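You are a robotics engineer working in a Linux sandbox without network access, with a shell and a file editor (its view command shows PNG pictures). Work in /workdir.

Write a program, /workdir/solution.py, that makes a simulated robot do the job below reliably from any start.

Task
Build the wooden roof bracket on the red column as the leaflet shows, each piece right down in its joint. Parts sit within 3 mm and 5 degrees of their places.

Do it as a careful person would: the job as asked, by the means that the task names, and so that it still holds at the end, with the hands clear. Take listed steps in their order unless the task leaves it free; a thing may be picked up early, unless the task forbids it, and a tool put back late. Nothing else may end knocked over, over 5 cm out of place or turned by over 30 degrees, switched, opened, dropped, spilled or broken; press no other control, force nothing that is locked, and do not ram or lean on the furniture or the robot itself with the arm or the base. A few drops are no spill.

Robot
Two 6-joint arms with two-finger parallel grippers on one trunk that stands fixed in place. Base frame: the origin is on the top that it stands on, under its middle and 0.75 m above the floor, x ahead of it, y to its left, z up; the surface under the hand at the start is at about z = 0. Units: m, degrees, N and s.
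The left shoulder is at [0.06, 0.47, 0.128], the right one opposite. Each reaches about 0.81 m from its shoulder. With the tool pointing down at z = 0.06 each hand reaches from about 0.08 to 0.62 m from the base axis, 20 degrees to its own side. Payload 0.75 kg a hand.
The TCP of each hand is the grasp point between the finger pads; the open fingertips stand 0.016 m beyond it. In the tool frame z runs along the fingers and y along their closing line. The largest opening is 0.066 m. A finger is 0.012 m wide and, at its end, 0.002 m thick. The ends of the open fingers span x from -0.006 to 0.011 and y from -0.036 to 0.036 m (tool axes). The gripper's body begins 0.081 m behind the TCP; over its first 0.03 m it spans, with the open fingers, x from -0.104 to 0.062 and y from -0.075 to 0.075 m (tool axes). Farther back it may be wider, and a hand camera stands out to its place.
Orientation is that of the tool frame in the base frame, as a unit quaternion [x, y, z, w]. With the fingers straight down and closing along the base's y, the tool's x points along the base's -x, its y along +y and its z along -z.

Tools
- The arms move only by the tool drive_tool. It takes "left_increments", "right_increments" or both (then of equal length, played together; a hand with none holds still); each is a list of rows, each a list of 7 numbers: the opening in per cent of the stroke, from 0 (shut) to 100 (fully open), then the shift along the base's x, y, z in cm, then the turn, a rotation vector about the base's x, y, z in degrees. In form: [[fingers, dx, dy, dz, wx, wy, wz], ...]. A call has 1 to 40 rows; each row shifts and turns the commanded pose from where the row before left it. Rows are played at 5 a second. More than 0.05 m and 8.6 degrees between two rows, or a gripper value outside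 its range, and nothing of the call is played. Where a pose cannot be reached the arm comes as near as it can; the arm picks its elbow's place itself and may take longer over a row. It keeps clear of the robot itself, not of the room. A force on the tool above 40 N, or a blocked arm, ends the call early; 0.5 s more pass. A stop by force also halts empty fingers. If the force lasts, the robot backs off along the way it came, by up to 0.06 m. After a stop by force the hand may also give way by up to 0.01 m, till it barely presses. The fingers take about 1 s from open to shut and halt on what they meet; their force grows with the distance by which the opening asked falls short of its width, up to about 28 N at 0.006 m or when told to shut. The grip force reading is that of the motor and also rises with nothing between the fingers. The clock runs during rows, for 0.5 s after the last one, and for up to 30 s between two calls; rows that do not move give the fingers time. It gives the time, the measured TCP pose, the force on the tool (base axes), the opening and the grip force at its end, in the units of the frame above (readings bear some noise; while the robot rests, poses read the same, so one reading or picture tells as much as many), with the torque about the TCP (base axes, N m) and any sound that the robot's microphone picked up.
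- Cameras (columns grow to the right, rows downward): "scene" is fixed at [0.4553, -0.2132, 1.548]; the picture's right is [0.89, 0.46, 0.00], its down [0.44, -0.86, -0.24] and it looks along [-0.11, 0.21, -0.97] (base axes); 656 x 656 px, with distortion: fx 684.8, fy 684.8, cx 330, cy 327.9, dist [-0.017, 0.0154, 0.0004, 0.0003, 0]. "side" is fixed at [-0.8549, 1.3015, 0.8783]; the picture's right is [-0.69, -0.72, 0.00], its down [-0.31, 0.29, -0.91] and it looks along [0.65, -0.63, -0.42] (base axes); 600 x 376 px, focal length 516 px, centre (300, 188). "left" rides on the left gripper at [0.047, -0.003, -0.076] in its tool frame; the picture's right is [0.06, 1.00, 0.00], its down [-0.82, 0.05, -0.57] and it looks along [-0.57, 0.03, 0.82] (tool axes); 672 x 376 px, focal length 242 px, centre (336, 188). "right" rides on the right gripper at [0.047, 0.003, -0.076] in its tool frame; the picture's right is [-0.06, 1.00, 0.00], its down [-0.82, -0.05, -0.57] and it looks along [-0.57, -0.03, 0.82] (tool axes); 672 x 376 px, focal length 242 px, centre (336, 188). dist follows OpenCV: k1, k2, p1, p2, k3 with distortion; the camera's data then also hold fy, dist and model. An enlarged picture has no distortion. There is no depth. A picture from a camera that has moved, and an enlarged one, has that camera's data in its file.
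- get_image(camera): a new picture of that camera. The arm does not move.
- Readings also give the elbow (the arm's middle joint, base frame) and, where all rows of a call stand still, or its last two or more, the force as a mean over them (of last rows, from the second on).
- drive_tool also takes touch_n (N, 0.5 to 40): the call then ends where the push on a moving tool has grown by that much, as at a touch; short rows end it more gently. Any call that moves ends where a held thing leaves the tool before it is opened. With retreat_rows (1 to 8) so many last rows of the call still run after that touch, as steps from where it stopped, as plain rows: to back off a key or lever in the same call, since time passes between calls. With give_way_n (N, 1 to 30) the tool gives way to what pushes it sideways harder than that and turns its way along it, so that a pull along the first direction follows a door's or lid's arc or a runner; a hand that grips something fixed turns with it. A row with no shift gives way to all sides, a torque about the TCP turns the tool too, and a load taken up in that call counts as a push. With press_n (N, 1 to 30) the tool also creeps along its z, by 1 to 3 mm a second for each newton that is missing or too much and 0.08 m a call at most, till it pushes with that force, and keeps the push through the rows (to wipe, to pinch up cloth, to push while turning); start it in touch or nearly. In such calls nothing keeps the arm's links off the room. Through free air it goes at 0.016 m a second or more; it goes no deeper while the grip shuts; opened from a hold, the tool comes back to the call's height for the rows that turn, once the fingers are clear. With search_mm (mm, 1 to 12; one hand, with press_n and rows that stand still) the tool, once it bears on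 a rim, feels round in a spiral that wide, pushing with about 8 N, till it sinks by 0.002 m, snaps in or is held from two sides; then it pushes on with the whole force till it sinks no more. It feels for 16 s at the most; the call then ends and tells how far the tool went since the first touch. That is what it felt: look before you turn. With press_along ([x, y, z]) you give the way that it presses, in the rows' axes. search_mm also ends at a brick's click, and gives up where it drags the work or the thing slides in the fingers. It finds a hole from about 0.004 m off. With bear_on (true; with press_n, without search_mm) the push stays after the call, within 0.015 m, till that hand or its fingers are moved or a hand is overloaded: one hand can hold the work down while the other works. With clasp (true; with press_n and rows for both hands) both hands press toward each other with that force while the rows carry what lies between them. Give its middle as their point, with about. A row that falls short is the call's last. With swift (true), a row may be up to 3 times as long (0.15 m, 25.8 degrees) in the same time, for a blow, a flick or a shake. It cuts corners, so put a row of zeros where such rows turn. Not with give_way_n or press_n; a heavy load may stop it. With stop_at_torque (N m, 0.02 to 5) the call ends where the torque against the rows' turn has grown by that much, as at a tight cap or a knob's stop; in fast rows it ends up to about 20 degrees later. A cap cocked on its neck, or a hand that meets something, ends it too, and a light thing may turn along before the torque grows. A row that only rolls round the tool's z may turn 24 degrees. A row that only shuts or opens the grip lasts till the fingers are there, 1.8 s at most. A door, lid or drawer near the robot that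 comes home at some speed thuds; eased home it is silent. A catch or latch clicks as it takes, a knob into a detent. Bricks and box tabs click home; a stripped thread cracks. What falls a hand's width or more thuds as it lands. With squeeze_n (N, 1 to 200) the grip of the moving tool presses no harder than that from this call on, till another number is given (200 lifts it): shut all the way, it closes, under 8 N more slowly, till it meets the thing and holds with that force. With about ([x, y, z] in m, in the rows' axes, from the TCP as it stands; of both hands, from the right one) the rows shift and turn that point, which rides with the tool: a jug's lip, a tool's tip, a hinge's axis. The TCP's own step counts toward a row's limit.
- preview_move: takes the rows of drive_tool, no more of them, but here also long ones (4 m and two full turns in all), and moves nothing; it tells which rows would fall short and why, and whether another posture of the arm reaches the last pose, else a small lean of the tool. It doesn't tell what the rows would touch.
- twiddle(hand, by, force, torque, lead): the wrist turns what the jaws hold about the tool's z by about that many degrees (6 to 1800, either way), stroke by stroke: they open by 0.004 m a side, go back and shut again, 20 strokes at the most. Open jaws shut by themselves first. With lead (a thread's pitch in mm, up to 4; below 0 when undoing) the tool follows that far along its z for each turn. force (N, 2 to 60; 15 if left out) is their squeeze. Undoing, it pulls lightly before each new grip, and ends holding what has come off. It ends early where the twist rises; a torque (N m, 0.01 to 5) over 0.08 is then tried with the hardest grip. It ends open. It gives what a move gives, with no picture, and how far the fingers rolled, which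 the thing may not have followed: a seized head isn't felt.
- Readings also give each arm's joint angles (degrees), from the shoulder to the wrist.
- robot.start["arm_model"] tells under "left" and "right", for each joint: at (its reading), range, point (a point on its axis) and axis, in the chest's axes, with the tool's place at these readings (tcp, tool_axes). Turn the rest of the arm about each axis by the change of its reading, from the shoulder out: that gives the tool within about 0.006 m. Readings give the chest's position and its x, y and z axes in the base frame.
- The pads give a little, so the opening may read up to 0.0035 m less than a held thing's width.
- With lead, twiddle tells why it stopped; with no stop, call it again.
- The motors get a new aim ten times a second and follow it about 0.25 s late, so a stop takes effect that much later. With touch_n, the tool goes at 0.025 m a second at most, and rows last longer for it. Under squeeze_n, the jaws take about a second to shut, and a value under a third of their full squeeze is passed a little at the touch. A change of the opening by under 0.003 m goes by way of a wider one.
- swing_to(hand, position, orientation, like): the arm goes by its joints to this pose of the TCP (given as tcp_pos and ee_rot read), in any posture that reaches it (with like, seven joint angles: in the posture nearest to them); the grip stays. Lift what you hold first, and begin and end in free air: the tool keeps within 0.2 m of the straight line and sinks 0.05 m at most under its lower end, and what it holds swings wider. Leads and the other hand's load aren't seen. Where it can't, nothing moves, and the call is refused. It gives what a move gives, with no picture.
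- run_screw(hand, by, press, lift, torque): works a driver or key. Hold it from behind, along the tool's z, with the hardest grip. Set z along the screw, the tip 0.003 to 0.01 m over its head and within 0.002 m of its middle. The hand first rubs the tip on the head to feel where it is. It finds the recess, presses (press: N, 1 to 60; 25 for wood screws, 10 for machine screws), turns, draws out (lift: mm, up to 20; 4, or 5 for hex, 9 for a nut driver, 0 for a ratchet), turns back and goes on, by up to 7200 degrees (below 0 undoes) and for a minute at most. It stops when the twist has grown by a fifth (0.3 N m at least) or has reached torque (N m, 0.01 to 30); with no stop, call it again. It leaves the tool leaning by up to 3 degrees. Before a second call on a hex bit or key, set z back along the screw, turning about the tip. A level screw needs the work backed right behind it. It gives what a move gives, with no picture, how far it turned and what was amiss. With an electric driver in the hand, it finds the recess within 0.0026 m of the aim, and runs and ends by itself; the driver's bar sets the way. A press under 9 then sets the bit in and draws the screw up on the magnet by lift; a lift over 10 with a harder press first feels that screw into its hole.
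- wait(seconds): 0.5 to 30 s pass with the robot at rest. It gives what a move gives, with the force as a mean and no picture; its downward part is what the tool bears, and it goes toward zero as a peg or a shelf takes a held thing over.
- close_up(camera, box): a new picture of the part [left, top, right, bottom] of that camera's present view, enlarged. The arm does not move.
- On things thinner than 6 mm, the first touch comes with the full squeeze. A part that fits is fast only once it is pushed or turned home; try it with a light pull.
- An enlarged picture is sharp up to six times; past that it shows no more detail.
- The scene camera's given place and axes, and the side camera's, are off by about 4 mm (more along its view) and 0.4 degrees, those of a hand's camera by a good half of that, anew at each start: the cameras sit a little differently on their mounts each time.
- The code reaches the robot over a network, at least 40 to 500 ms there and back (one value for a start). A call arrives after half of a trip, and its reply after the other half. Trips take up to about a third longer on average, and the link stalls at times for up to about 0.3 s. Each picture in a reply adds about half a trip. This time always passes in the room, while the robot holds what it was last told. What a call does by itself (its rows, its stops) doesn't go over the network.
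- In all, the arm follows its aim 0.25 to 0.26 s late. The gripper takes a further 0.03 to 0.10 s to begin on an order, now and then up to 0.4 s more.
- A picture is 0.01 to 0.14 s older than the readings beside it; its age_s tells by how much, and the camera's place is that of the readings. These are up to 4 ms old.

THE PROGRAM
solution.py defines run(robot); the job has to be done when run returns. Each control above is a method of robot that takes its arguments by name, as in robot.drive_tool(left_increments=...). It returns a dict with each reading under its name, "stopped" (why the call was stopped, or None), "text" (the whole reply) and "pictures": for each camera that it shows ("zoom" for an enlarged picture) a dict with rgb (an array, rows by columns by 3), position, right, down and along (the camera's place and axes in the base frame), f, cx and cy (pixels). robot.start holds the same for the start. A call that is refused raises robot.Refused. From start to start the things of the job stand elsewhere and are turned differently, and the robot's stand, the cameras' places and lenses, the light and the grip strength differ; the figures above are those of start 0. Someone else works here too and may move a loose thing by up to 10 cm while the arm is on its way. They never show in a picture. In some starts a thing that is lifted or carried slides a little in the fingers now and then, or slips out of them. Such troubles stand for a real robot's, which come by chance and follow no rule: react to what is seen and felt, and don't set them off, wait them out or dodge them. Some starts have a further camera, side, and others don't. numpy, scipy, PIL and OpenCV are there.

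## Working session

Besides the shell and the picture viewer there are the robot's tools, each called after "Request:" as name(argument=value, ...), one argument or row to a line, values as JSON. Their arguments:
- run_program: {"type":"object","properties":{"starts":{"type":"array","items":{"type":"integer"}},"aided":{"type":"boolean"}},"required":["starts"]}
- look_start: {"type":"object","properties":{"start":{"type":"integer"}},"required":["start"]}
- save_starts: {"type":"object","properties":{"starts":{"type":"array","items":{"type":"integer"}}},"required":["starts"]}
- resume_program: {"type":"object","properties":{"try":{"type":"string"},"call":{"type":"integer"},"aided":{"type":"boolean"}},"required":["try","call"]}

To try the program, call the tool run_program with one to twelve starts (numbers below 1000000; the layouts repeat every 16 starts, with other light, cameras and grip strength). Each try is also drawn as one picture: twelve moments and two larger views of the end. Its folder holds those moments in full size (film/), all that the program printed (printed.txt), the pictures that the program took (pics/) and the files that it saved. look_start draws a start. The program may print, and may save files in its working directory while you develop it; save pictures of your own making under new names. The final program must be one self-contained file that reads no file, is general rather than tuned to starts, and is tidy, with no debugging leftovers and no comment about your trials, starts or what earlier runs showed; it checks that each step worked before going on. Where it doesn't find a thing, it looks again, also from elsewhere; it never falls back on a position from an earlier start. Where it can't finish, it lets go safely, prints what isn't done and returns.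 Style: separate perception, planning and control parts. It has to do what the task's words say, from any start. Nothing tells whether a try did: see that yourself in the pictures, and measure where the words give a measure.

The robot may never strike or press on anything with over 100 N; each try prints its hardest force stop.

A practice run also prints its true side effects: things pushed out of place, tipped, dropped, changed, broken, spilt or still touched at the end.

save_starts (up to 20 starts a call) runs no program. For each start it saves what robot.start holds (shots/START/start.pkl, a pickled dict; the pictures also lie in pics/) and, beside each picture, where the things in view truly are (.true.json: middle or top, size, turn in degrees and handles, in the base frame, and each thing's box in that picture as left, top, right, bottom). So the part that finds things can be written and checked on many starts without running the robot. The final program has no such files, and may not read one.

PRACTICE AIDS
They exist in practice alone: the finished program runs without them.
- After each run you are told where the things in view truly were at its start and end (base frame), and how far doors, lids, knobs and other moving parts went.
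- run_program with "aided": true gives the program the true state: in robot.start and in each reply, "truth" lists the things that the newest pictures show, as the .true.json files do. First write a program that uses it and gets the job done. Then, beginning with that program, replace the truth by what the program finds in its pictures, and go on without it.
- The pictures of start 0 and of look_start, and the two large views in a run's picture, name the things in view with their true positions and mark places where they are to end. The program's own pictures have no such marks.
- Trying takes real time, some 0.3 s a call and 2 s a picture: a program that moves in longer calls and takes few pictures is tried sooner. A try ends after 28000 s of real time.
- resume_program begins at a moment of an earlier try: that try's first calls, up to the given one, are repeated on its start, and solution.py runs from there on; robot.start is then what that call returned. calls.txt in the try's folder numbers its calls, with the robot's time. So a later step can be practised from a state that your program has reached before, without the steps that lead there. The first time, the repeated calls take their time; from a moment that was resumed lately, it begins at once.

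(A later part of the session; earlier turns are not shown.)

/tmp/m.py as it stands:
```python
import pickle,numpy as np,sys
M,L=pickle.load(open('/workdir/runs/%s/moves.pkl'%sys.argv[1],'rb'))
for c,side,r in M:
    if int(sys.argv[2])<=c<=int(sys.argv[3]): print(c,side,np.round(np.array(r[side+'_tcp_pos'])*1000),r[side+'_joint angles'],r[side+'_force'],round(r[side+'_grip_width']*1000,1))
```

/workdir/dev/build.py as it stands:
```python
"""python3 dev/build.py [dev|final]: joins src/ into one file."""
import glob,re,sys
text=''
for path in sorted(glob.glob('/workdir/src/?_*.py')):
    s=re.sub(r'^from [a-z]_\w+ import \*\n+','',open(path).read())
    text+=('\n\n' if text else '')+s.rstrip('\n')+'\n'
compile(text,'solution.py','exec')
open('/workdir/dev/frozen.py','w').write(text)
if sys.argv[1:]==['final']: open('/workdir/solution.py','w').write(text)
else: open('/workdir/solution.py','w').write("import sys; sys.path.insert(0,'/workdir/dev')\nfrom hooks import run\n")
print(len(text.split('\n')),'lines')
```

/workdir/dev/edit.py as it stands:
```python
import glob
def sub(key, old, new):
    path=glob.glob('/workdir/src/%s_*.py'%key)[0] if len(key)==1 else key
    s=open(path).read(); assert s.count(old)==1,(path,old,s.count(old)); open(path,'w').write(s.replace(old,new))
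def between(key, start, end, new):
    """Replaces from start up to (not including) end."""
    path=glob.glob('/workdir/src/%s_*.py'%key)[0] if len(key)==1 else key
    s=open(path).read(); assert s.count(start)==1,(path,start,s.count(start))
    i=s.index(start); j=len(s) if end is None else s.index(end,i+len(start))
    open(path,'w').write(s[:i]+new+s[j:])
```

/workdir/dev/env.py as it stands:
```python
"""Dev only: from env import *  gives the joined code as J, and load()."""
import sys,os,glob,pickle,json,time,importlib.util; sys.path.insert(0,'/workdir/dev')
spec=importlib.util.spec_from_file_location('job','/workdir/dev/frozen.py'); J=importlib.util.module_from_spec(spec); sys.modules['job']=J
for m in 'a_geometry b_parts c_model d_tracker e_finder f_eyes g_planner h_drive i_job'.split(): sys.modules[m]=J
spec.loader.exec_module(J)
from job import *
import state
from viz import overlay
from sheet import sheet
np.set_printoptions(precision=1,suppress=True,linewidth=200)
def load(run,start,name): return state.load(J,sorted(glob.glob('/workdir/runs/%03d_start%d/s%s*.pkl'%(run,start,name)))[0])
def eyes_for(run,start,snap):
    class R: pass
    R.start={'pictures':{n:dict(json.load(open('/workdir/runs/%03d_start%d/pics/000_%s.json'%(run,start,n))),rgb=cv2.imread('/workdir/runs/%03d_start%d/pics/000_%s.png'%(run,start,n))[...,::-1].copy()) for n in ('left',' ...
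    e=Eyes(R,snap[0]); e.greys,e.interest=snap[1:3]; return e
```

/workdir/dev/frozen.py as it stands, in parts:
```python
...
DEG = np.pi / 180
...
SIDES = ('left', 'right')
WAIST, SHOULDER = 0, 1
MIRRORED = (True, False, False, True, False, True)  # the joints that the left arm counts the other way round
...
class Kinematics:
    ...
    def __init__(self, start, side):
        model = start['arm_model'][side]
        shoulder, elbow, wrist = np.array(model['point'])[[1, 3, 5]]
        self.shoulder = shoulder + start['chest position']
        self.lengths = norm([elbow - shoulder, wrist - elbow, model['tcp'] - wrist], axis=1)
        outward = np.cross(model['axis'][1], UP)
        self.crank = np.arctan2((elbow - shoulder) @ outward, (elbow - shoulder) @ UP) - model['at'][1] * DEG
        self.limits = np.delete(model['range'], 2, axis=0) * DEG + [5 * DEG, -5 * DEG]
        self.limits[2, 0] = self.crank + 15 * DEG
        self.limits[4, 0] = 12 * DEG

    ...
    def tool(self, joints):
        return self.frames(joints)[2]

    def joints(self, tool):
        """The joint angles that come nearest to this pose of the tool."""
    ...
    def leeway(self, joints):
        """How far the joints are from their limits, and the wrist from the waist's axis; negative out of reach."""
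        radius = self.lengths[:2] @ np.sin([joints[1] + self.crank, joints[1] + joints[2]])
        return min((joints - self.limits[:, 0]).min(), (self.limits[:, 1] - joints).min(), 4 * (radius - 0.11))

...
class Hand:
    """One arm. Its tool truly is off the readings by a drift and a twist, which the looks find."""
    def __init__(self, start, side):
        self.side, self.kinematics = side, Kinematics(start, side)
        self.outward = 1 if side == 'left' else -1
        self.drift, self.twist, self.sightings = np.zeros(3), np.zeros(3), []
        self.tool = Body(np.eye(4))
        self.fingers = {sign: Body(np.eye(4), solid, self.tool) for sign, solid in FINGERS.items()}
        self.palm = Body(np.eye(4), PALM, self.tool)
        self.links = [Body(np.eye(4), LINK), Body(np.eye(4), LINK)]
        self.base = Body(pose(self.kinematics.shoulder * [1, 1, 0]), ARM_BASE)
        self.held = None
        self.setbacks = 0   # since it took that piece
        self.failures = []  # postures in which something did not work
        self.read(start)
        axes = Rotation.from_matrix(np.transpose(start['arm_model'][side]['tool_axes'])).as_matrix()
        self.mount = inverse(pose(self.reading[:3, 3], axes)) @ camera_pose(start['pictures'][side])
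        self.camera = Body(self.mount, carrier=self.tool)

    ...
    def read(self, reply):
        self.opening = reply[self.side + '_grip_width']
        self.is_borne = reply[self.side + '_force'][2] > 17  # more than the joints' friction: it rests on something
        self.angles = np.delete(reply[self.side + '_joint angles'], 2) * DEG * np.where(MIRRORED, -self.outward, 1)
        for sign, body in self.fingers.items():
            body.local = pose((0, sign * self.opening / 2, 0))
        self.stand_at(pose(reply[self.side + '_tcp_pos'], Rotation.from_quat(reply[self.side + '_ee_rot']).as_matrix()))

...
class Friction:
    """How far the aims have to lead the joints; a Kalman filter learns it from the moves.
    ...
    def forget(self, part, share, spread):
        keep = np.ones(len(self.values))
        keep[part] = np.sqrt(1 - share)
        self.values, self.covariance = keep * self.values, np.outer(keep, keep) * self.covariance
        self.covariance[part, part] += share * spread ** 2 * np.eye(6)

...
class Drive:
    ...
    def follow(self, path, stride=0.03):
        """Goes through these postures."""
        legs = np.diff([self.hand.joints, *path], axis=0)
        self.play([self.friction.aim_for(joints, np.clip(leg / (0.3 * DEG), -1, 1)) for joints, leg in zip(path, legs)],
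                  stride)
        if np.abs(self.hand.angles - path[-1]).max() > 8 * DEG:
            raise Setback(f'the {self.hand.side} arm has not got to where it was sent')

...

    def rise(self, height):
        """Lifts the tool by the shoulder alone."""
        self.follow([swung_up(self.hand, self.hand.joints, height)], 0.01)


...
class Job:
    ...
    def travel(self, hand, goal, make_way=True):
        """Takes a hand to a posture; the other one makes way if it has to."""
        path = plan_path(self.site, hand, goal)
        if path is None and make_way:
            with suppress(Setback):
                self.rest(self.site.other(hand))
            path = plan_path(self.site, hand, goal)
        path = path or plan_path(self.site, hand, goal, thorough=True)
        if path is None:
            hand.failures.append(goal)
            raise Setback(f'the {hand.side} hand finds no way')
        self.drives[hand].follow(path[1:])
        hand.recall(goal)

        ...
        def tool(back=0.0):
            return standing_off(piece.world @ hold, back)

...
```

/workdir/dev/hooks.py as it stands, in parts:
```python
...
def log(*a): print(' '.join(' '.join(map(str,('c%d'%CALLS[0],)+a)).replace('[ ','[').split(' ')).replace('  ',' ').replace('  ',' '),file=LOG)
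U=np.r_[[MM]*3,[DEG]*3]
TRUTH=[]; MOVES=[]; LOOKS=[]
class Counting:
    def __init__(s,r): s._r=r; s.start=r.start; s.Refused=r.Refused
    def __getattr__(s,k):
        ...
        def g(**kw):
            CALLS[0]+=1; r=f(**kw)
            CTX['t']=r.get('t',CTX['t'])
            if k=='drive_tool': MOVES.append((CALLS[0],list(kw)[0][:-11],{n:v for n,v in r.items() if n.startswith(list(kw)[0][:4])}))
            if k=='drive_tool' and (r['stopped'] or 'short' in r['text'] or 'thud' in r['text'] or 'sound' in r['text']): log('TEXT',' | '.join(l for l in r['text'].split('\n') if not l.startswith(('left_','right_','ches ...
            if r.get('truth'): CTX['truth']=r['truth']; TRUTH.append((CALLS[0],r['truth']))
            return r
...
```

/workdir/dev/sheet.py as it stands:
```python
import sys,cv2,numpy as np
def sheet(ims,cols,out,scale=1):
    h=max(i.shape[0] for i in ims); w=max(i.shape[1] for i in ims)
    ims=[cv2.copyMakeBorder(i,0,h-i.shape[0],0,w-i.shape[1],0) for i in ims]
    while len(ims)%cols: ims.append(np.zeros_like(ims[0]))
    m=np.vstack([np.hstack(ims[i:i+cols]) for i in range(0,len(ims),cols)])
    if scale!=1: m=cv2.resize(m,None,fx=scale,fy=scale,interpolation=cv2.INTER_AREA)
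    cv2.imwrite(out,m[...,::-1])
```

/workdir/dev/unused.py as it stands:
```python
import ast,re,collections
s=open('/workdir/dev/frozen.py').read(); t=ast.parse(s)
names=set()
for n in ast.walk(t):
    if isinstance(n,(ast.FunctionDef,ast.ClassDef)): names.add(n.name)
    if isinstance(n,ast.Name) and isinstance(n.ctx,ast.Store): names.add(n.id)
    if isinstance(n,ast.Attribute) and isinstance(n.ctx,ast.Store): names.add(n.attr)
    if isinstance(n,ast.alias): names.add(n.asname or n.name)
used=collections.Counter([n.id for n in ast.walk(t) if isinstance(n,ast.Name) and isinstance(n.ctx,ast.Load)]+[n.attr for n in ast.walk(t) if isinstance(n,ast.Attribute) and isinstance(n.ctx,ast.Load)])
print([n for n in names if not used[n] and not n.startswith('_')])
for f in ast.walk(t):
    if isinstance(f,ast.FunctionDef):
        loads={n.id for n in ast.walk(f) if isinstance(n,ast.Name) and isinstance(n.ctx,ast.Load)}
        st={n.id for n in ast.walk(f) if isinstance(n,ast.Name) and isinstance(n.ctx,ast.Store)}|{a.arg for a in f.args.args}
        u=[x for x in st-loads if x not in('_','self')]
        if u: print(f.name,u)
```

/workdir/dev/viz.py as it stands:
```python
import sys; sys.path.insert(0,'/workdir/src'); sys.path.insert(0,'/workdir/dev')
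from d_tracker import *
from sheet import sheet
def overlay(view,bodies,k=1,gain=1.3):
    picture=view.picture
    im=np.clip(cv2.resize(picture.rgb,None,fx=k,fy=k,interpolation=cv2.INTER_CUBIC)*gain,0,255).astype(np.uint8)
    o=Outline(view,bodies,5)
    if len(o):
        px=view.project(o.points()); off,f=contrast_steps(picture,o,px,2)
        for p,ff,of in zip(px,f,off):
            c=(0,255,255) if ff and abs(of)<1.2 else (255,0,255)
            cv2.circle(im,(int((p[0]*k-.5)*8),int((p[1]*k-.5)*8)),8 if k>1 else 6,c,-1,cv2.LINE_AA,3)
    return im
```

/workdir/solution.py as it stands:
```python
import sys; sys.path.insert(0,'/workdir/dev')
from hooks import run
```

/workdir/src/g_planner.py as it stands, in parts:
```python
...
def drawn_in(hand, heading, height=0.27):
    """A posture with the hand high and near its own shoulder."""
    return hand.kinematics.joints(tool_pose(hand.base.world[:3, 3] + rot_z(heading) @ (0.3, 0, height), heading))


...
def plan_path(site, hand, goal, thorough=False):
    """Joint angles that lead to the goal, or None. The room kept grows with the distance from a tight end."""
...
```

View /tmp/a.png

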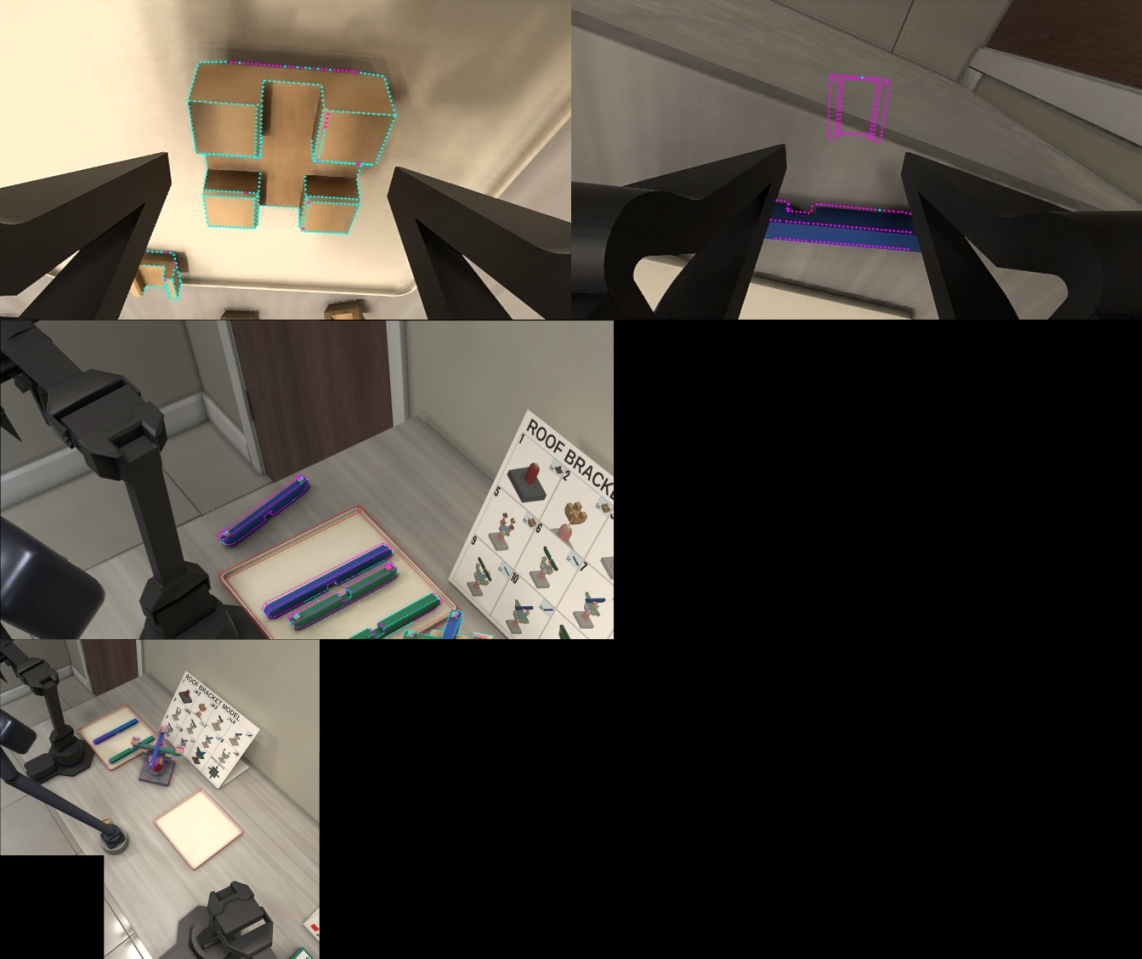

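```bash
cd /workdir; head -14 runs/038_start83/calls.txt; python3 /tmp/m.py 038_start83 0 13; cd dev; cat > tmp_p.py <<'EOF'
from env import *
np.set_printoptions(precision=1)
snap=state.load(J,sorted(glob.glob('/workdir/runs/038_start83/s*_advance.pkl'))[0]); site=snap[0]
h=site.hands[1]; print(h.joints/DEG,h.angles/DEG,h.reading[:3,3]*1000,h.kinematics.crank/DEG); print(h.kinematics.limits.T/DEG)
g=drawn_in(h,-100*DEG); p=plan_path(site,h,g)
for j in p: print(j/DEG,h.kinematics.tool(j)[:3,3]*1000,h.kinematics.leeway(j)/DEG)
EOF
python3 tmp_p.py
```

```text
1 0.2 s close_up
2 0.5 s close_up
3 6.1 s drive_tool
4 8.4 s drive_tool
5 8.7 s close_up
6 9.0 s close_up
7 9.2 s close_up
8 9.5 s close_up
9 9.8 s close_up
10 10.1 s close_up
11 10.4 s close_up
12 10.7 s close_up
13 18.3 s drive_tool
14 20.9 s drive_tool
3 left [  8. 764. 276.] [-100.4, -11.6, 0.0, 93.7, 0.4, 96.9, -0.4] [-1.2, 4.8, 2.6] 65.9
4 right [270. -36. 362.] [64.1, 34.6, 0.0, 10.0, 0.1, 120.2, 64.0] [-0.1, 0.4, -5.4] 66.2
13 right [284. -54. 351.] [61.4, 38.2, 0.0, 4.6, 0.9, 126.7, 68.7] [12.3, 23.3, 27.0] 66.2
[ 64.3  49.6  11.4  -0.  120.1  64. ] [ 64.3  50.6   9.4   0.1 121.   64. ] [288.4   3.5 222.5] 11.23039715537026
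[[-170.   -99.    26.2 -170.    12.  -170. ]
 [ 170.    65.   173.   170.   121.   170. ]]
[ 64.3  49.6  11.4  -0.  120.1  64. ] [288.4   3.5 222.5] -14.791790544057468
[ 64.3  31.3  11.4  -0.  120.1  64. ] [264.  -47.1 382.5] -14.791790544057468
[-100.   -10.8   93.9   -0.    96.9   -0. ] [   7.9 -765.4  270. ] 24.114924046675153
```

```bash
cd /workdir; cat > /tmp/e7.py <<'EOF'
import sys; sys.path.insert(0,'/workdir/dev')
from edit import *
sub('c',"WAIST, SHOULDER = 0, 1","WAIST, SHOULDER, ELBOW = 0, 1, 2")
sub('c',"self.limits[2, 0] = self.crank","self.limits[ELBOW, 0] = self.crank")
sub('h','''    def rise(self, height):''','''    def bend(self):
        """Draws the tool in a little if the arm is stretched, since it follows no rows along the rim of its reach."""
        lack = self.kinematics.limits[ELBOW, 0] - self.hand.joints[ELBOW]
        if lack > 4 * DEG:
            self.follow([self.hand.joints + (lack + 15 * DEG) * np.array([0, -0.5, 1, 0, -0.5, 0])])

    def rise(self, height):''')
sub('i','''        path = plan_path(self.site, hand, goal)
        if path is None and make_way:''','''        self.drives[hand].bend()
        path = plan_path(self.site, hand, goal)
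        if path is None and make_way:''')
EOF
python3 /tmp/e7.py && python3 dev/build.py;  awk 'length>120' dev/frozen.py; cd dev; cat > tmp_p.py <<'EOF'
from env import *
rows=[]
for f in sorted(glob.glob('/workdir/shots/*/start.pkl')):
    s=pickle.load(open(f,'rb'))
    for side in SIDES:
        h=Hand(s,side); rows.append((h.kinematics.leeway(h.joints)/DEG,f.split('/')[-2],side,h.joints/DEG,h.angles/DEG,h.reading[:3,3]*1000))
print(len(rows))
for r in sorted(rows,key=lambda r:r[0])[:8]: print('%.0f'%r[0],*r[1:])
EOF
python3 tmp_p.py
```

```text
2543 lines
64
-13 17 right [ 64.1  48.5  13.1  -0.1 119.4  63.8] [ 64.1  47.7  14.8   0.  118.5  63.9] [289.4   1.8 225. ]
-10 16 right [ 64.1  46.5  16.7   0.1 117.2  63.9] [ 64.1  45.5  18.7   0.1 116.1  63.9] [289.4   2.4 226.5]
-9 31 right [ 64.2  46.7  17.   -0.1 117.2  64. ] [ 64.1  46.7  17.1   0.  117.3  64. ] [288.8   2.1 223.6]
-3 26 right [ 63.9  43.4  23.2   0.2 114.4  63.6] [ 63.9  43.4  23.2   0.1 114.4  63.7] [288.9  -1.7 224.7]
2 30 right [ 63.7  40.8  28.1   0.1 112.1  63.5] [ 63.7  40.8  28.    0.1 112.1  63.5] [289.1  -5.9 225. ]
3 19 right [ 62.8  36.5  29.   -0.  115.6  62.5] [ 62.7  36.5  29.    0.1 115.6  62.5] [286.8 -29.4 259. ]
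3 12 right [ 63.7  40.2  29.3  -0.1 111.4  63.5] [ 63.7  40.2  29.5   0.  111.3  63.5] [289.6  -6.9 223.5]
6 29 right [ 55.7  38.7  31.9  -0.1 110.3  55.4] [ 55.7  38.6  32.1   0.  110.2  55.4] [350.  -45.6 224.6]
```

```bash
cd /workdir; python3 - <<'EOF'
import sys; sys.path.insert(0,'/workdir/dev')
from edit import *
sub('dev/hooks.py',"            CALLS[0]+=1; r=f(**kw)\n","            if CALLS[0]>24 and os.path.exists('/workdir/dev/short'): raise StopIteration\n            CALLS[0]+=1; r=f(**kw)\n")
EOF
touch dev/short
```

```text
(no output)
```

Request:
run_program(
  starts=[83,17,31],
  aided=true,
)

```text
start 83: the program ran to its end; ended at 41 s after 25 calls; force stops 1, the hardest at 40 N; side effects: none; picture: runs/039_start83/film.png
truly, at the start (base frame, m): model column middle [0.193, -0.005, 0.047], turned 2.0 degrees; large block middle [0.084, -0.277, 0.017], turned 52.0 degrees; short green arm middle [0.296, 0.308, 0.018], turned -3.0 degrees; short blue arm middle [0.219, 0.181, 0.018], turned -13.0 degrees; small block middle [0.34, -0.035, 0.01], turned -6.0 degrees; small block middle [0.541, -0.303, 0.01], turned 20.0 degrees; small block middle [0.414, -0.049, 0.01], turned -7.0 degrees; small block middle [0.353, -0.429, 0.014], turned 24.0 degrees; long green arm middle [0.291, 0.217, 0.018], turned -3.0 degrees; long blue arm middle [0.298, 0.354, 0.018], turned -3.0 degrees; small block middle [0.175, -0.551, 0.01], turned -150.0 degrees; small block middle [0.097, -0.132, 0.01], turned -57.0 degrees; small block middle [0.197, -0.148, 0.01], turned -95.0 degrees; small block middle [0.328, -0.087, 0.01], turned 88.0 degrees; green beam middle [0.286, 0.125, 0.015], turned -3.0 degrees; blue beam middle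 [0.293, 0.263, 0.015], turned -3.0 degrees
truly, at the end (base frame, m): model column middle [0.193, -0.005, 0.047], turned 2.0 degrees; large block middle [0.084, -0.277, 0.017], turned 52.0 degrees; short green arm middle [0.296, 0.308, 0.018], turned -3.0 degrees; short blue arm middle [0.219, 0.181, 0.018], turned -13.0 degrees; small block middle [0.34, -0.035, 0.01], turned -6.0 degrees; small block middle [0.541, -0.303, 0.01], turned 20.0 degrees; small block middle [0.414, -0.049, 0.01], turned -7.0 degrees; small block middle [0.353, -0.429, 0.014], turned 24.0 degrees; long green arm middle [0.291, 0.217, 0.018], turned -3.0 degrees; long blue arm middle [0.298, 0.354, 0.018], turned -3.0 degrees; small block middle [0.175, -0.551, 0.01], turned -150.0 degrees; small block middle [0.097, -0.132, 0.01], turned -57.0 degrees; small block middle [0.197, -0.148, 0.01], turned -95.0 degrees; small block middle [0.328, -0.087, 0.01], turned 88.0 degrees; green beam middle [0.286, 0.125, 0.015], turned -3.0 degrees; blue beam middle [0.293, 0.263, 0.015], turned -3.0 degrees
Setback: the right arm was stopped: out of reach.
Setback: the right arm was stopped: out of reach.
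Setback: the right arm was stopped: out of reach.
Setback: the right arm was stopped: out of reach.
Setback: the right arm was stopped: out of reach.
Setback: the right arm was stopped: out of reach.
Setback: the right arm was stopped: out of reach.
Setback: the right arm was stopped: out of reach.
Setback: the right arm was stopped: out of reach.
Setback: the right arm was stopped: out of reach.
Setback: the right arm was stopped: out of reach.
Setback: the right arm was stopped: out of reach.
Setback: the right arm was stopped: out of reach.
path.exists('/workdir/dev/short'): raise StopIteration
                                                             ^^^^^^^^^^^^^^^^^^^
StopIteration

built 0 calls 25 real s 52

start 17: the program ran to its end; ended at 58 s after 25 calls; force stops 0; side effects: rb cap is still touched; picture: runs/039_start17/film.png
truly, at the start (base frame, m): model column middle [0.293, 0.042, 0.047], turned -156.0 degrees; large block middle [0.338, -0.24, 0.021], turned 130.0 degrees; short green arm middle [0.278, 0.408, 0.018], turned 1.0 degrees; short blue arm middle [0.281, 0.27, 0.018], turned 1.0 degrees; small block middle [0.352, -0.316, 0.014], turned 149.0 degrees; small block middle [0.248, -0.42, 0.01], turned 19.0 degrees; small block middle [0.335, 0.156, 0.01], turned 176.0 degrees; small block middle [0.488, -0.275, 0.01], turned 173.0 degrees; long green arm middle [0.28, 0.316, 0.018], turned 1.0 degrees; long blue arm middle [0.356, 0.571, 0.014], turned 171.0 degrees; small block middle [0.168, 0.017, 0.01], turned -50.0 degrees; small block middle [0.476, -0.389, 0.01], turned 179.0 degrees; small block middle [0.045, -0.305, 0.01], turned -102.0 degrees; small block middle [0.094, -0.189, 0.01],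 turned 172.0 degrees; green beam middle [0.282, 0.224, 0.015], turned 1.0 degrees; blue beam middle [0.287, 0.361, 0.015], turned 1.0 degrees
truly, at the end (base frame, m): model column middle [0.293, 0.042, 0.047], turned -156.0 degrees; large block middle [0.296, 0.039, 0.143], turned 114.0 degrees; short green arm middle [0.278, 0.408, 0.018], turned 1.0 degrees; short blue arm middle [0.281, 0.27, 0.018], turned 1.0 degrees; small block middle [0.352, -0.316, 0.014], turned 149.0 degrees; small block middle [0.248, -0.42, 0.01], turned 19.0 degrees; small block middle [0.335, 0.156, 0.01], turned 176.0 degrees; small block middle [0.488, -0.275, 0.01], turned 173.0 degrees; long green arm middle [0.28, 0.316, 0.018], turned 1.0 degrees; long blue arm middle [0.356, 0.571, 0.014], turned 171.0 degrees; small block middle [0.168, 0.017, 0.01], turned -50.0 degrees; small block middle [0.476, -0.389, 0.01], turned 179.0 degrees; small block middle [0.045, -0.305, 0.01], turned -102.0 degrees; small block middle [0.094, -0.189, 0.01], turned 172.0 degrees; green beam middle [0.282, 0.224, 0.015], turned 1.0 degrees; blue beam middle [0.287, 0.361, 0.015], turned 1.0 degrees
path.exists('/workdir/dev/short'): raise StopIteration
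                                                             ^^^^^^^^^^^^^^^^^^^
StopIteration

built 0 calls 25 real s 59

start 31: the program ran to its end; ended at 53 s after 25 calls; force stops 0; side effects: none; picture: runs/039_start31/film.png
truly, at the start (base frame, m): model column middle [0.343, 0.135, 0.047], turned -25.0 degrees; large block middle [0.157, -0.165, 0.017], turned 86.0 degrees; short green arm middle [0.357, 0.462, 0.018], turned -172.0 degrees; short blue arm middle [0.365, 0.327, 0.018], turned 173.0 degrees; small block middle [0.492, -0.369, 0.01], turned 157.0 degrees; small block middle [0.197, 0.017, 0.01], turned -9.0 degrees; small block middle [0.369, -0.363, 0.01], turned 76.0 degrees; small block middle [0.335, -0.045, 0.01], turned -69.0 degrees; long green arm middle [0.384, 0.617, 0.014], turned -164.0 degrees; long blue arm middle [0.347, 0.508, 0.018], turned -1.0 degrees; small block middle [0.255, -0.274, 0.014], turned -13.0 degrees; small block middle [0.148, -0.317, 0.01], turned -71.0 degrees; small block middle [0.526, -0.222, 0.01], turned 101.0 degrees; small block middle [0.179, 0.117, 0.01], turned 62.0 degrees; green beam middle [0.344, 0.278, 0.015], turned -1.0 degrees; blue beam middle [0.346, 0.416, 0.015], turned -1.0 degrees
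truly, at the end (base frame, m): model column middle [0.343, 0.135, 0.047], turned -25.0 degrees; large block middle [0.156, -0.167, 0.017], turned 88.0 degrees; short green arm middle [0.357, 0.462, 0.018], turned -172.0 degrees; short blue arm middle [0.365, 0.327, 0.018], turned 173.0 degrees; small block middle [0.492, -0.369, 0.01], turned 157.0 degrees; small block middle [0.197, 0.017, 0.01], turned -9.0 degrees; small block middle [0.369, -0.363, 0.01], turned 76.0 degrees; small block middle [0.335, -0.045, 0.01], turned -69.0 degrees; long green arm middle [0.384, 0.617, 0.014], turned -164.0 degrees; long blue arm middle [0.347, 0.508, 0.018], turned -1.0 degrees; small block middle [0.255, -0.274, 0.014], turned -13.0 degrees; small block middle [0.148, -0.317, 0.01], turned -71.0 degrees; small block middle [0.526, -0.222, 0.01], turned 101.0 degrees; small block middle [0.179, 0.117, 0.01], turned 62.0 degrees; green beam middle [0.344, 0.278, 0.015], turned -1.0 degrees; blue beam middle [0.346, 0.416, 0.015], turned -1.0 degrees
path.exists('/workdir/dev/short'): raise StopIteration
                                                             ^^^^^^^^^^^^^^^^^^^
StopIteration

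built 0 calls 25 real s 52
```

```bash
cd /workdir; cut -c1-230 runs/039_start83/log.txt | grep -v SETB | head -24; python3 /tmp/m.py 039_start83 0 26; python3 /tmp/m.py 039_start17 0 8; python3 -c "
import pickle
M,L=pickle.load(open('runs/039_start83/moves.pkl','rb')); print(M[1])"
```

```text
c3 travel left off [-0.2 -1.2 5.5]
c4 TEXT right joints allow a turn about the tool's z of: [110.0, -230.0] | stops so far: 1, the hardest at 40 N | stopped in row 1 (right hand): the force on the tool passed its limit at 40 N (the readings are from after the stop)
c12 v1 FOUND 12 missing {'small block': 3} tilted [] TRUE []
c13 TEXT right hand out of reach, approached as far as the arm can: row 1 (row 1: joint 3, 5 at its end (1 is at the shoulder); short by 0.023 m and 2.0 degrees) | right joints allow a turn about the tool's z of: [110.0, -230.0] |
c13 PICK right large block [ 83.8 -269.6 16.5] cost 3.2 tool z [ 0. 0. -57.3] pad [0. 0. 16.] manner 0 t 18
c14 TEXT right hand out of reach, approached as far as the arm can: row 1 (row 1: joint 3, 5 at its end (1 is at the shoulder); short by 0.022 m and 2.0 degrees) | right joints allow a turn about the tool's z of: [110.0, -230.0] |
c14 PICK right large block [ 83.8 -269.6 16.5] cost 3.2 tool z [ 0. 0. -57.3] pad [0. 0. 16.] manner 0 t 20
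c15 TEXT right hand out of reach, approached as far as the arm can: row 1 (row 1: joint 3, 5 at its end (1 is at the shoulder); short by 0.023 m and 2.0 degrees) | right joints allow a turn about the tool's z of: [110.0, -230.0] |
c15 PICK right large block [ 83.8 -269.6 16.5] cost 3.2 tool z [ 0. 0. -57.3] pad [0. 0. 16.] manner 0 t 22
c16 TEXT right hand out of reach, approached as far as the arm can: row 1 (row 1: joint 3, 5 at its end (1 is at the shoulder); short by 0.022 m and 2.0 degrees) | right joints allow a turn about the tool's z of: [110.0, -230.0] |
c16 PICK right large block [ 83.8 -269.6 16.5] cost 3.2 tool z [ 0. 0. -57.3] pad [0. 0. 16.] manner 0 t 24
c17 TEXT right hand out of reach, approached as far as the arm can: row 1 (row 1: joint 3, 5 at its end (1 is at the shoulder); short by 0.022 m and 2.0 degrees) | right joints allow a turn about the tool's z of: [110.0, -230.0] |
c17 PICK right large block [ 83.8 -269.6 16.5] cost 3.2 tool z [ 0. 0. -57.3] pad [0. 0. 16.] manner 0 t 26
c18 TEXT right hand out of reach, approached as far as the arm can: row 1 (row 1: joint 3, 5 at its end (1 is at the shoulder); short by 0.023 m and 2.0 degrees) | right joints allow a turn about the tool's z of: [110.0, -230.0] |
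c18 PICK right large block [ 83.8 -269.6 16.5] cost 3.2 tool z [ 0. 0. -57.3] pad [0. 0. 16.] manner 0 t 28
c19 TEXT right hand out of reach, approached as far as the arm can: row 1 (row 1: joint 3, 5 at its end (1 is at the shoulder); short by 0.022 m and 2.0 degrees) | right joints allow a turn about the tool's z of: [110.0, -230.0] |
c19 PICK right large block [ 83.8 -269.6 16.5] cost 3.2 tool z [ 0. 0. -57.3] pad [0. 0. 16.] manner 0 t 30
c20 TEXT right hand out of reach, approached as far as the arm can: row 1 (row 1: joint 3, 5 at its end (1 is at the shoulder); short by 0.023 m and 2.0 degrees) | right joints allow a turn about the tool's z of: [110.0, -230.0] |
c20 PICK right large block [ 83.8 -269.6 16.5] cost 3.2 tool z [ 0. 0. -57.3] pad [0. 0. 16.] manner 0 t 31
c21 TEXT right hand out of reach, approached as far as the arm can: row 1 (row 1: joint 3, 5 at its end (1 is at the shoulder); short by 0.023 m and 2.0 degrees) | right joints allow a turn about the tool's z of: [110.0, -230.0] |
c21 PICK right large block [ 83.8 -269.6 16.5] cost 3.2 tool z [ 0. 0. -57.3] pad [0. 0. 16.] manner 0 t 33
c22 TEXT right hand out of reach, approached as far as the arm can: row 1 (row 1: joint 3, 5 at its end (1 is at the shoulder); short by 0.022 m and 2.0 degrees) | right joints allow a turn about the tool's z of: [110.0, -230.0] |
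c22 PICK right large block [ 83.8 -269.6 16.5] cost 3.2 tool z [ 0. 0. -57.3] pad [0. 0. 16.] manner 0 t 35
c23 TEXT right hand out of reach, approached as far as the arm can: row 1 (row 1: joint 3, 5 at its end (1 is at the shoulder); short by 0.023 m and 2.0 degrees) | right joints allow a turn about the tool's z of: [110.0, -230.0] |
3 left [  8. 764. 276.] [-100.4, -11.6, 0.0, 93.7, 0.4, 96.9, -0.4] [-1.2, 4.8, 2.6] 65.9
4 right [283.  -8. 224.] [64.3, 52.5, 0.0, 5.3, -0.1, 126.6, 64.0] [12.9, 26.1, 18.5] 66.2
13 right [283.  -8. 223.] [64.3, 52.5, 0.0, 5.4, -0.1, 126.6, 64.0] [12.3, 22.7, 15.4] 66.2
14 right [283.  -8. 223.] [64.3, 52.6, 0.0, 5.4, -0.1, 126.6, 64.0] [10.4, 23.5, 15.7] 66.2
15 right [283.  -8. 223.] [64.3, 52.6, 0.0, 5.4, -0.1, 126.6, 64.0] [11.7, 23.0, 15.7] 66.2
16 right [283.  -8. 223.] [64.3, 52.6, 0.0, 5.4, -0.1, 126.6, 64.0] [12.0, 22.5, 15.9] 66.2
17 right [283.  -8. 223.] [64.3, 52.6, 0.0, 5.4, -0.1, 126.6, 64.0] [11.0, 22.1, 14.9] 66.2
18 right [283.  -8. 222.] [64.2, 52.6, 0.0, 5.4, -0.1, 126.6, 64.0] [11.3, 22.5, 15.6] 66.2
19 right [283.  -8. 222.] [64.2, 52.6, 0.0, 5.4, -0.1, 126.6, 64.0] [10.4, 22.2, 15.3] 66.2
20 right [283.  -8. 222.] [64.2, 52.7, 0.0, 5.4, -0.1, 126.7, 64.0] [11.0, 22.7, 15.3] 66.2
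21 right [283.  -8. 222.] [64.2, 52.7, 0.0, 5.4, -0.1, 126.7, 64.0] [10.4, 22.6, 15.1] 66.2
22 right [283.  -8. 222.] [64.2, 52.7, 0.0, 5.4, -0.1, 126.7, 64.0] [9.9, 22.5, 15.1] 66.2
23 right [283.  -8. 222.] [64.2, 52.7, 0.0, 5.4, -0.1, 126.7, 64.0] [11.6, 23.0, 14.3] 66.2
24 right [283.  -8. 222.] [64.2, 52.7, 0.0, 5.4, -0.1, 126.7, 64.0] [10.9, 22.4, 14.7] 66.2
25 right [283.  -8. 222.] [64.2, 52.7, 0.0, 5.4, -0.1, 126.7, 64.0] [11.3, 22.9, 13.6] 66.2
3 left [  9. 765. 272.] [-100.1, -11.1, 0.0, 93.9, 0.4, 97.0, -0.3] [1.4, -6.2, -6.3] 65.9
4 right [281. -15. 230.] [64.1, 33.7, 0.0, 39.7, 0.0, 106.0, 63.9] [8.8, 19.5, 8.0] 65.9
5 right [ 200. -779.  302.] [-66.2, -5.1, 0.0, 81.9, 0.9, 99.1, 12.8] [4.2, -9.5, 7.4] 65.9
6 right [   9. -766.  272.] [-100.5, -10.7, 0.0, 93.4, 0.9, 97.3, -0.6] [-1.4, -9.6, 5.9] 65.9
(4, 'right', {'right_tcp_pos': [0.2833, -0.0082, 0.2245], 'right_ee_rot': [-0.001, 0.999, -0.034, -0.016], 'right_force': [12.9, 26.1, 18.5], 'right_ft_torque': [0.17, -0.12, 0.01], 'right_grip_width': 0.0662, 'right_grasp_force': 0.1, 'right_joint angles': [64.3, 52.5, 0.0, 5.3, -0.1, 126.6, 64.0], 'right_elbow': [0.1818, -0.2224, 0.2642], "right joints allow a turn about the tool's z of": [110.0, -230.0]})
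```

```bash
cd /workdir; cat > /tmp/e8.py <<'EOF'
import sys; sys.path.insert(0,'/workdir/dev')
from edit import *
between('h','    def bend(self):','    def rise(','''    def bend(self):
        """Bends a stretched arm by its joints; rows could bend its elbow the wrong way."""
        hand = self.hand
        lack = self.kinematics.limits[ELBOW, 0] - hand.angles[ELBOW]
        if lack < 4 * DEG:
            return
        aim = hand.angles + (lack + 20 * DEG) * np.array([0, -0.7, 1, 0, -0.3, 0])
        tool = self.kinematics.tool(aim)
        try:
            hand.read(self.robot.swing_to(hand=hand.side, position=tool[:3, 3].tolist(),
                                          orientation=Rotation.from_matrix(tool[:3, :3]).as_quat().tolist(),
                                          like=np.insert(aim * hand.senses / DEG, 2, 0.0).tolist()))
        except self.robot.Refused:
            return
        self.aim, self.command = aim, tool
        self.friction.forget(Friction.OFFSET, 1.0, Friction.ADRIFT)

''')
sub('c',"""        self.outward = 1 if side == 'left' else -1
""","""        self.outward = 1 if side == 'left' else -1
        self.senses = np.where(MIRRORED, -self.outward, 1)
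""")
sub('c',"* DEG * np.where(MIRRORED, -self.outward, 1)","* DEG * self.senses")
sub('dev/hooks.py',"            if k=='drive_tool': MOVES","            if k=='swing_to': log('SWING',kw,r['text'])\n            if k=='drive_tool': MOVES")
sub('dev/hooks.py',"CALLS[0]>24 and","CALLS[0]>17 and")
EOF
python3 /tmp/e8.py && python3 dev/build.py;  awk 'length>120' dev/frozen.py
```

```text
2555 lines
```

Request:
run_program(
  starts=[83,17],
  aided=true,
)

```text
start 83: the program ran to its end; ended at 39 s after 18 calls; force stops 0; side effects: none; picture: runs/040_start83/film.png
truly, at the start (base frame, m): model column middle [0.193, -0.005, 0.047], turned 2.0 degrees; large block middle [0.084, -0.277, 0.017], turned 52.0 degrees; short green arm middle [0.296, 0.308, 0.018], turned -3.0 degrees; short blue arm middle [0.219, 0.181, 0.018], turned -13.0 degrees; small block middle [0.34, -0.035, 0.01], turned -6.0 degrees; small block middle [0.541, -0.303, 0.01], turned 20.0 degrees; small block middle [0.414, -0.049, 0.01], turned -7.0 degrees; small block middle [0.353, -0.429, 0.014], turned 24.0 degrees; long green arm middle [0.291, 0.217, 0.018], turned -3.0 degrees; long blue arm middle [0.298, 0.354, 0.018], turned -3.0 degrees; small block middle [0.175, -0.551, 0.01], turned -150.0 degrees; small block middle [0.097, -0.132, 0.01], turned -57.0 degrees; small block middle [0.197, -0.148, 0.01], turned -95.0 degrees; small block middle [0.328, -0.087, 0.01], turned 88.0 degrees; green beam middle [0.286, 0.125, 0.015], turned -3.0 degrees; blue beam middle [0.293, 0.263, 0.015], turned -3.0 degrees
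truly, at the end (base frame, m): model column middle [0.193, -0.005, 0.047], turned 2.0 degrees; large block middle [0.084, -0.277, 0.017], turned 52.0 degrees; short green arm middle [0.296, 0.308, 0.018], turned -3.0 degrees; short blue arm middle [0.219, 0.181, 0.018], turned -13.0 degrees; small block middle [0.34, -0.035, 0.01], turned -6.0 degrees; small block middle [0.541, -0.303, 0.01], turned 20.0 degrees; small block middle [0.414, -0.049, 0.01], turned -7.0 degrees; small block middle [0.353, -0.429, 0.014], turned 24.0 degrees; long green arm middle [0.291, 0.217, 0.018], turned -3.0 degrees; long blue arm middle [0.298, 0.354, 0.018], turned -3.0 degrees; small block middle [0.175, -0.551, 0.01], turned -150.0 degrees; small block middle [0.097, -0.132, 0.01], turned -57.0 degrees; small block middle [0.197, -0.148, 0.01], turned -95.0 degrees; small block middle [0.328, -0.087, 0.01], turned 88.0 degrees; green beam middle [0.286, 0.125, 0.015], turned -3.0 degrees; blue beam middle [0.293, 0.263, 0.015], turned -3.0 degrees
path.exists('/workdir/dev/short'): raise StopIteration
                                                             ^^^^^^^^^^^^^^^^^^^
StopIteration

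built 0 calls 18 real s 38

start 17: the program ran to its end; ended at 41 s after 18 calls; force stops 0; side effects: none; picture: runs/040_start17/film.png
truly, at the start (base frame, m): model column middle [0.293, 0.042, 0.047], turned -156.0 degrees; large block middle [0.338, -0.24, 0.021], turned 130.0 degrees; short green arm middle [0.278, 0.408, 0.018], turned 1.0 degrees; short blue arm middle [0.281, 0.27, 0.018], turned 1.0 degrees; small block middle [0.352, -0.316, 0.014], turned 149.0 degrees; small block middle [0.248, -0.42, 0.01], turned 19.0 degrees; small block middle [0.335, 0.156, 0.01], turned 176.0 degrees; small block middle [0.488, -0.275, 0.01], turned 173.0 degrees; long green arm middle [0.28, 0.316, 0.018], turned 1.0 degrees; long blue arm middle [0.356, 0.571, 0.014], turned 171.0 degrees; small block middle [0.168, 0.017, 0.01], turned -50.0 degrees; small block middle [0.476, -0.389, 0.01], turned 179.0 degrees; small block middle [0.045, -0.305, 0.01], turned -102.0 degrees; small block middle [0.094, -0.189, 0.01], turned 172.0 degrees; green beam middle [0.282, 0.224, 0.015], turned 1.0 degrees; blue beam middle [0.287, 0.361, 0.015], turned 1.0 degrees
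truly, at the end (base frame, m): model column middle [0.293, 0.042, 0.047], turned -156.0 degrees; large block middle [0.338, -0.24, 0.021], turned 130.0 degrees; short green arm middle [0.278, 0.408, 0.018], turned 1.0 degrees; short blue arm middle [0.281, 0.27, 0.018], turned 1.0 degrees; small block middle [0.352, -0.316, 0.014], turned 149.0 degrees; small block middle [0.248, -0.42, 0.01], turned 19.0 degrees; small block middle [0.335, 0.156, 0.01], turned 176.0 degrees; small block middle [0.488, -0.275, 0.01], turned 173.0 degrees; long green arm middle [0.28, 0.316, 0.018], turned 1.0 degrees; long blue arm middle [0.356, 0.571, 0.014], turned 171.0 degrees; small block middle [0.168, 0.017, 0.01], turned -50.0 degrees; small block middle [0.476, -0.389, 0.01], turned 179.0 degrees; small block middle [0.045, -0.305, 0.01], turned -102.0 degrees; small block middle [0.094, -0.189, 0.01], turned 172.0 degrees; green beam middle [0.282, 0.224, 0.015], turned 1.0 degrees; blue beam middle [0.287, 0.361, 0.015], turned 1.0 degrees
path.exists('/workdir/dev/short'): raise StopIteration
                                                             ^^^^^^^^^^^^^^^^^^^
StopIteration

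built 0 calls 18 real s 39
```

```bash
cd /workdir; for s in 83 17; do cut -c1-330 runs/040_start$s/log.txt | grep -v -E "^(left_|chest)" | head -22; python3 /tmp/m.py 040_start$s 0 26; done
```

```text
c3 travel left off [0.3 -0.9 5. ]
c4 SWING {'hand': 'right', 'position': [0.2592927167014592, -0.05514469597959094, 0.27292595255530955], 'orientation': [-0.002908485287883236, 0.9999573547168118, -0.007494563022589632, -0.004545435753249781], 'like': [64.3, 24.81872199124082, 0.0, 46.23039715537026, 0.1, 109.95088085338892, 64.0]} t: 7.9
right_tcp_pos: [0.2616, -0.0515, 0.2582]
right_ee_rot: [-0.002, 1.0, -0.023, -0.012]
right_force: [9.5, 21.0, 9.3]
right_ft_torque: [-0.27, 0.01, -0.06]
right_grip_width: 0.0662
right_grasp_force: 0.0
right_joint angles: [64.2, 26.8, 0.0, 46.0, 0.2, 110.2, 64.0]
right_elbow: [0.142, -0.2993, 0.3664]
c6 travel right off [-0.3 1. 0.6]
c14 v1 FOUND 14 missing {'small block': 1} tilted [] TRUE []
c15 travel left off [-0.8 0.7 1.5]
c16 v2 F l d[0 0 0] t[0 0 0]
c16 v3 FOUND 14 missing {'small block': 1} tilted [] TRUE []
c17 travel right off [-0. -1.3 0.6]
c18 v4 F r d[0 0 0] t[0 0 0]
c18 v5 FOUND 14 missing {'small block': 1} tilted [] TRUE []
c18 )
 ~~~~^^^^^^^^^^^^
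 File "/workdir/dev/hooks.py", line 35, in g
 r=f(*a,**k)
3 left [  8. 764. 275.] [-100.3, -11.6, 0.0, 93.8, 0.4, 96.8, -0.5] [-1.3, 7.5, 4.8] 65.9
5 right [  78. -779.  284.] [-86.6, -9.8, 0.0, 90.2, -0.1, 98.0, 5.3] [1.3, -11.3, 7.3] 66.2
6 right [   8. -764.  271.] [-100.1, -11.1, 0.0, 94.1, 0.1, 96.9, -0.3] [-1.5, -10.9, 6.6] 66.2
15 left [124. 668. 279.] [-75.4, -27.6, 0.0, 106.7, 3.6, 101.1, 90.5] [1.8, 7.8, 5.4] 65.9
17 right [ 543. -487.  258.] [2.0, 23.5, 0.0, 52.2, -9.9, 99.1, 60.3] [0.7, 0.5, 3.4] 66.2
c3 travel left off [1. -0.5 2. ]
c4 SWING {'hand': 'right', 'position': [0.26331921126182245, -0.05138061062872756, 0.26579527212921095], 'orientation': [-0.0017452619091421397, 0.9999604000354535, -0.007843358150756864, -0.003825461373917796], 'like': [64.1, 25.70656913433374, 0.0, 46.2191869509518, 0.0, 109.07424391471446, 63.89999999999999]} t: 7.5
right_tcp_pos: [0.2646, -0.0474, 0.2507]
right_ee_rot: [-0.001, 1.0, -0.024, -0.011]
right_force: [9.7, 21.4, 9.2]
right_ft_torque: [-0.25, 0.06, -0.03]
right_grip_width: 0.0659
right_grasp_force: 0.0
right_joint angles: [64.2, 27.6, 0.0, 46.1, 0.1, 109.3, 64.0]
right_elbow: [0.1441, -0.2964, 0.3645]
c6 travel right off [1.1 1.4 0.4]
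c14 v1 FOUND 15 missing {} tilted [] TRUE []
c14 PICK right large block [336.9 -236.1 20.5] cost 3.5 tool z [ 9.9 0. -56.4] pad [0. 0. 16.] manner 0 t 18
c15 travel right off [-0.6 -2.5 -0.5]
c16 v2 F r d[2 0 -1] t[1 2 -2] loose 0.95
c18 v3 loose 0.90
c18 ^
 File "/workdir/dev/hooks.py", line 35, in g
 r=f(*a,**k)
 File "/workdir/dev/frozen.py", line 2313, in advance
 self.pick(plan_pick(site))
 ~~~~~~~~~^^^^^^^^^^^^^^^^^
3 left [  9. 765. 272.] [-100.0, -11.1, 0.0, 93.8, 0.3, 97.1, -0.3] [1.4, -6.5, -6.3] 65.9
5 right [ 100. -780.  287.] [-82.5, -9.3, 0.0, 89.2, -0.1, 98.1, 6.9] [1.1, -9.4, 6.6] 65.9
6 right [   9. -764.  270.] [-99.8, -11.3, 0.0, 94.3, -0.1, 96.7, 0.1] [-1.4, -9.8, 5.8] 65.9
15 right [ 330. -244.   82.] [40.0, -0.3, 0.0, 120.2, -0.1, 50.3, 1.1] [1.2, 0.4, 4.6] 65.9
17 right [ 332. -238.   61.] [40.0, 2.0, 0.0, 122.3, 1.1, 44.3, 3.3] [1.4, 1.0, 5.3] 65.9
```

```bash
cd /workdir && ls && ls dev && rm -f dev/short dev/tmp_p.py && python3 dev/build.py final && wc -l solution.py && awk 'length>120' solution.py | head && python3 dev/unused.py
```

```text
dev
pics
runs
shots
solution.py
src
start0
__pycache__
backlash.py
base.py
build.py
bundle.py
bundle2.py
ctl.py
edit.py
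env.py
exp_base.py
exp_body.py
exp_id.py
exp_id2.py
exp_id3.py
final_035.py
final_offsets.py
fitfinger.py
fitgeo.py
frozen.py
hooks.py
leaflets.pkl
mk_trays.py
motion.py
old_drive.py
parts_param.py
plot.py
sheet.py
short
show.py
sim_arm.py
state.py
stats.py
t.py
t512.py
tcover.py
test_find.py
test_plan.py
tint.py
tmp_p.py
trays.pkl
tturn.py
unused.py
viz.py
2555 lines
2554 solution.py
[]
```

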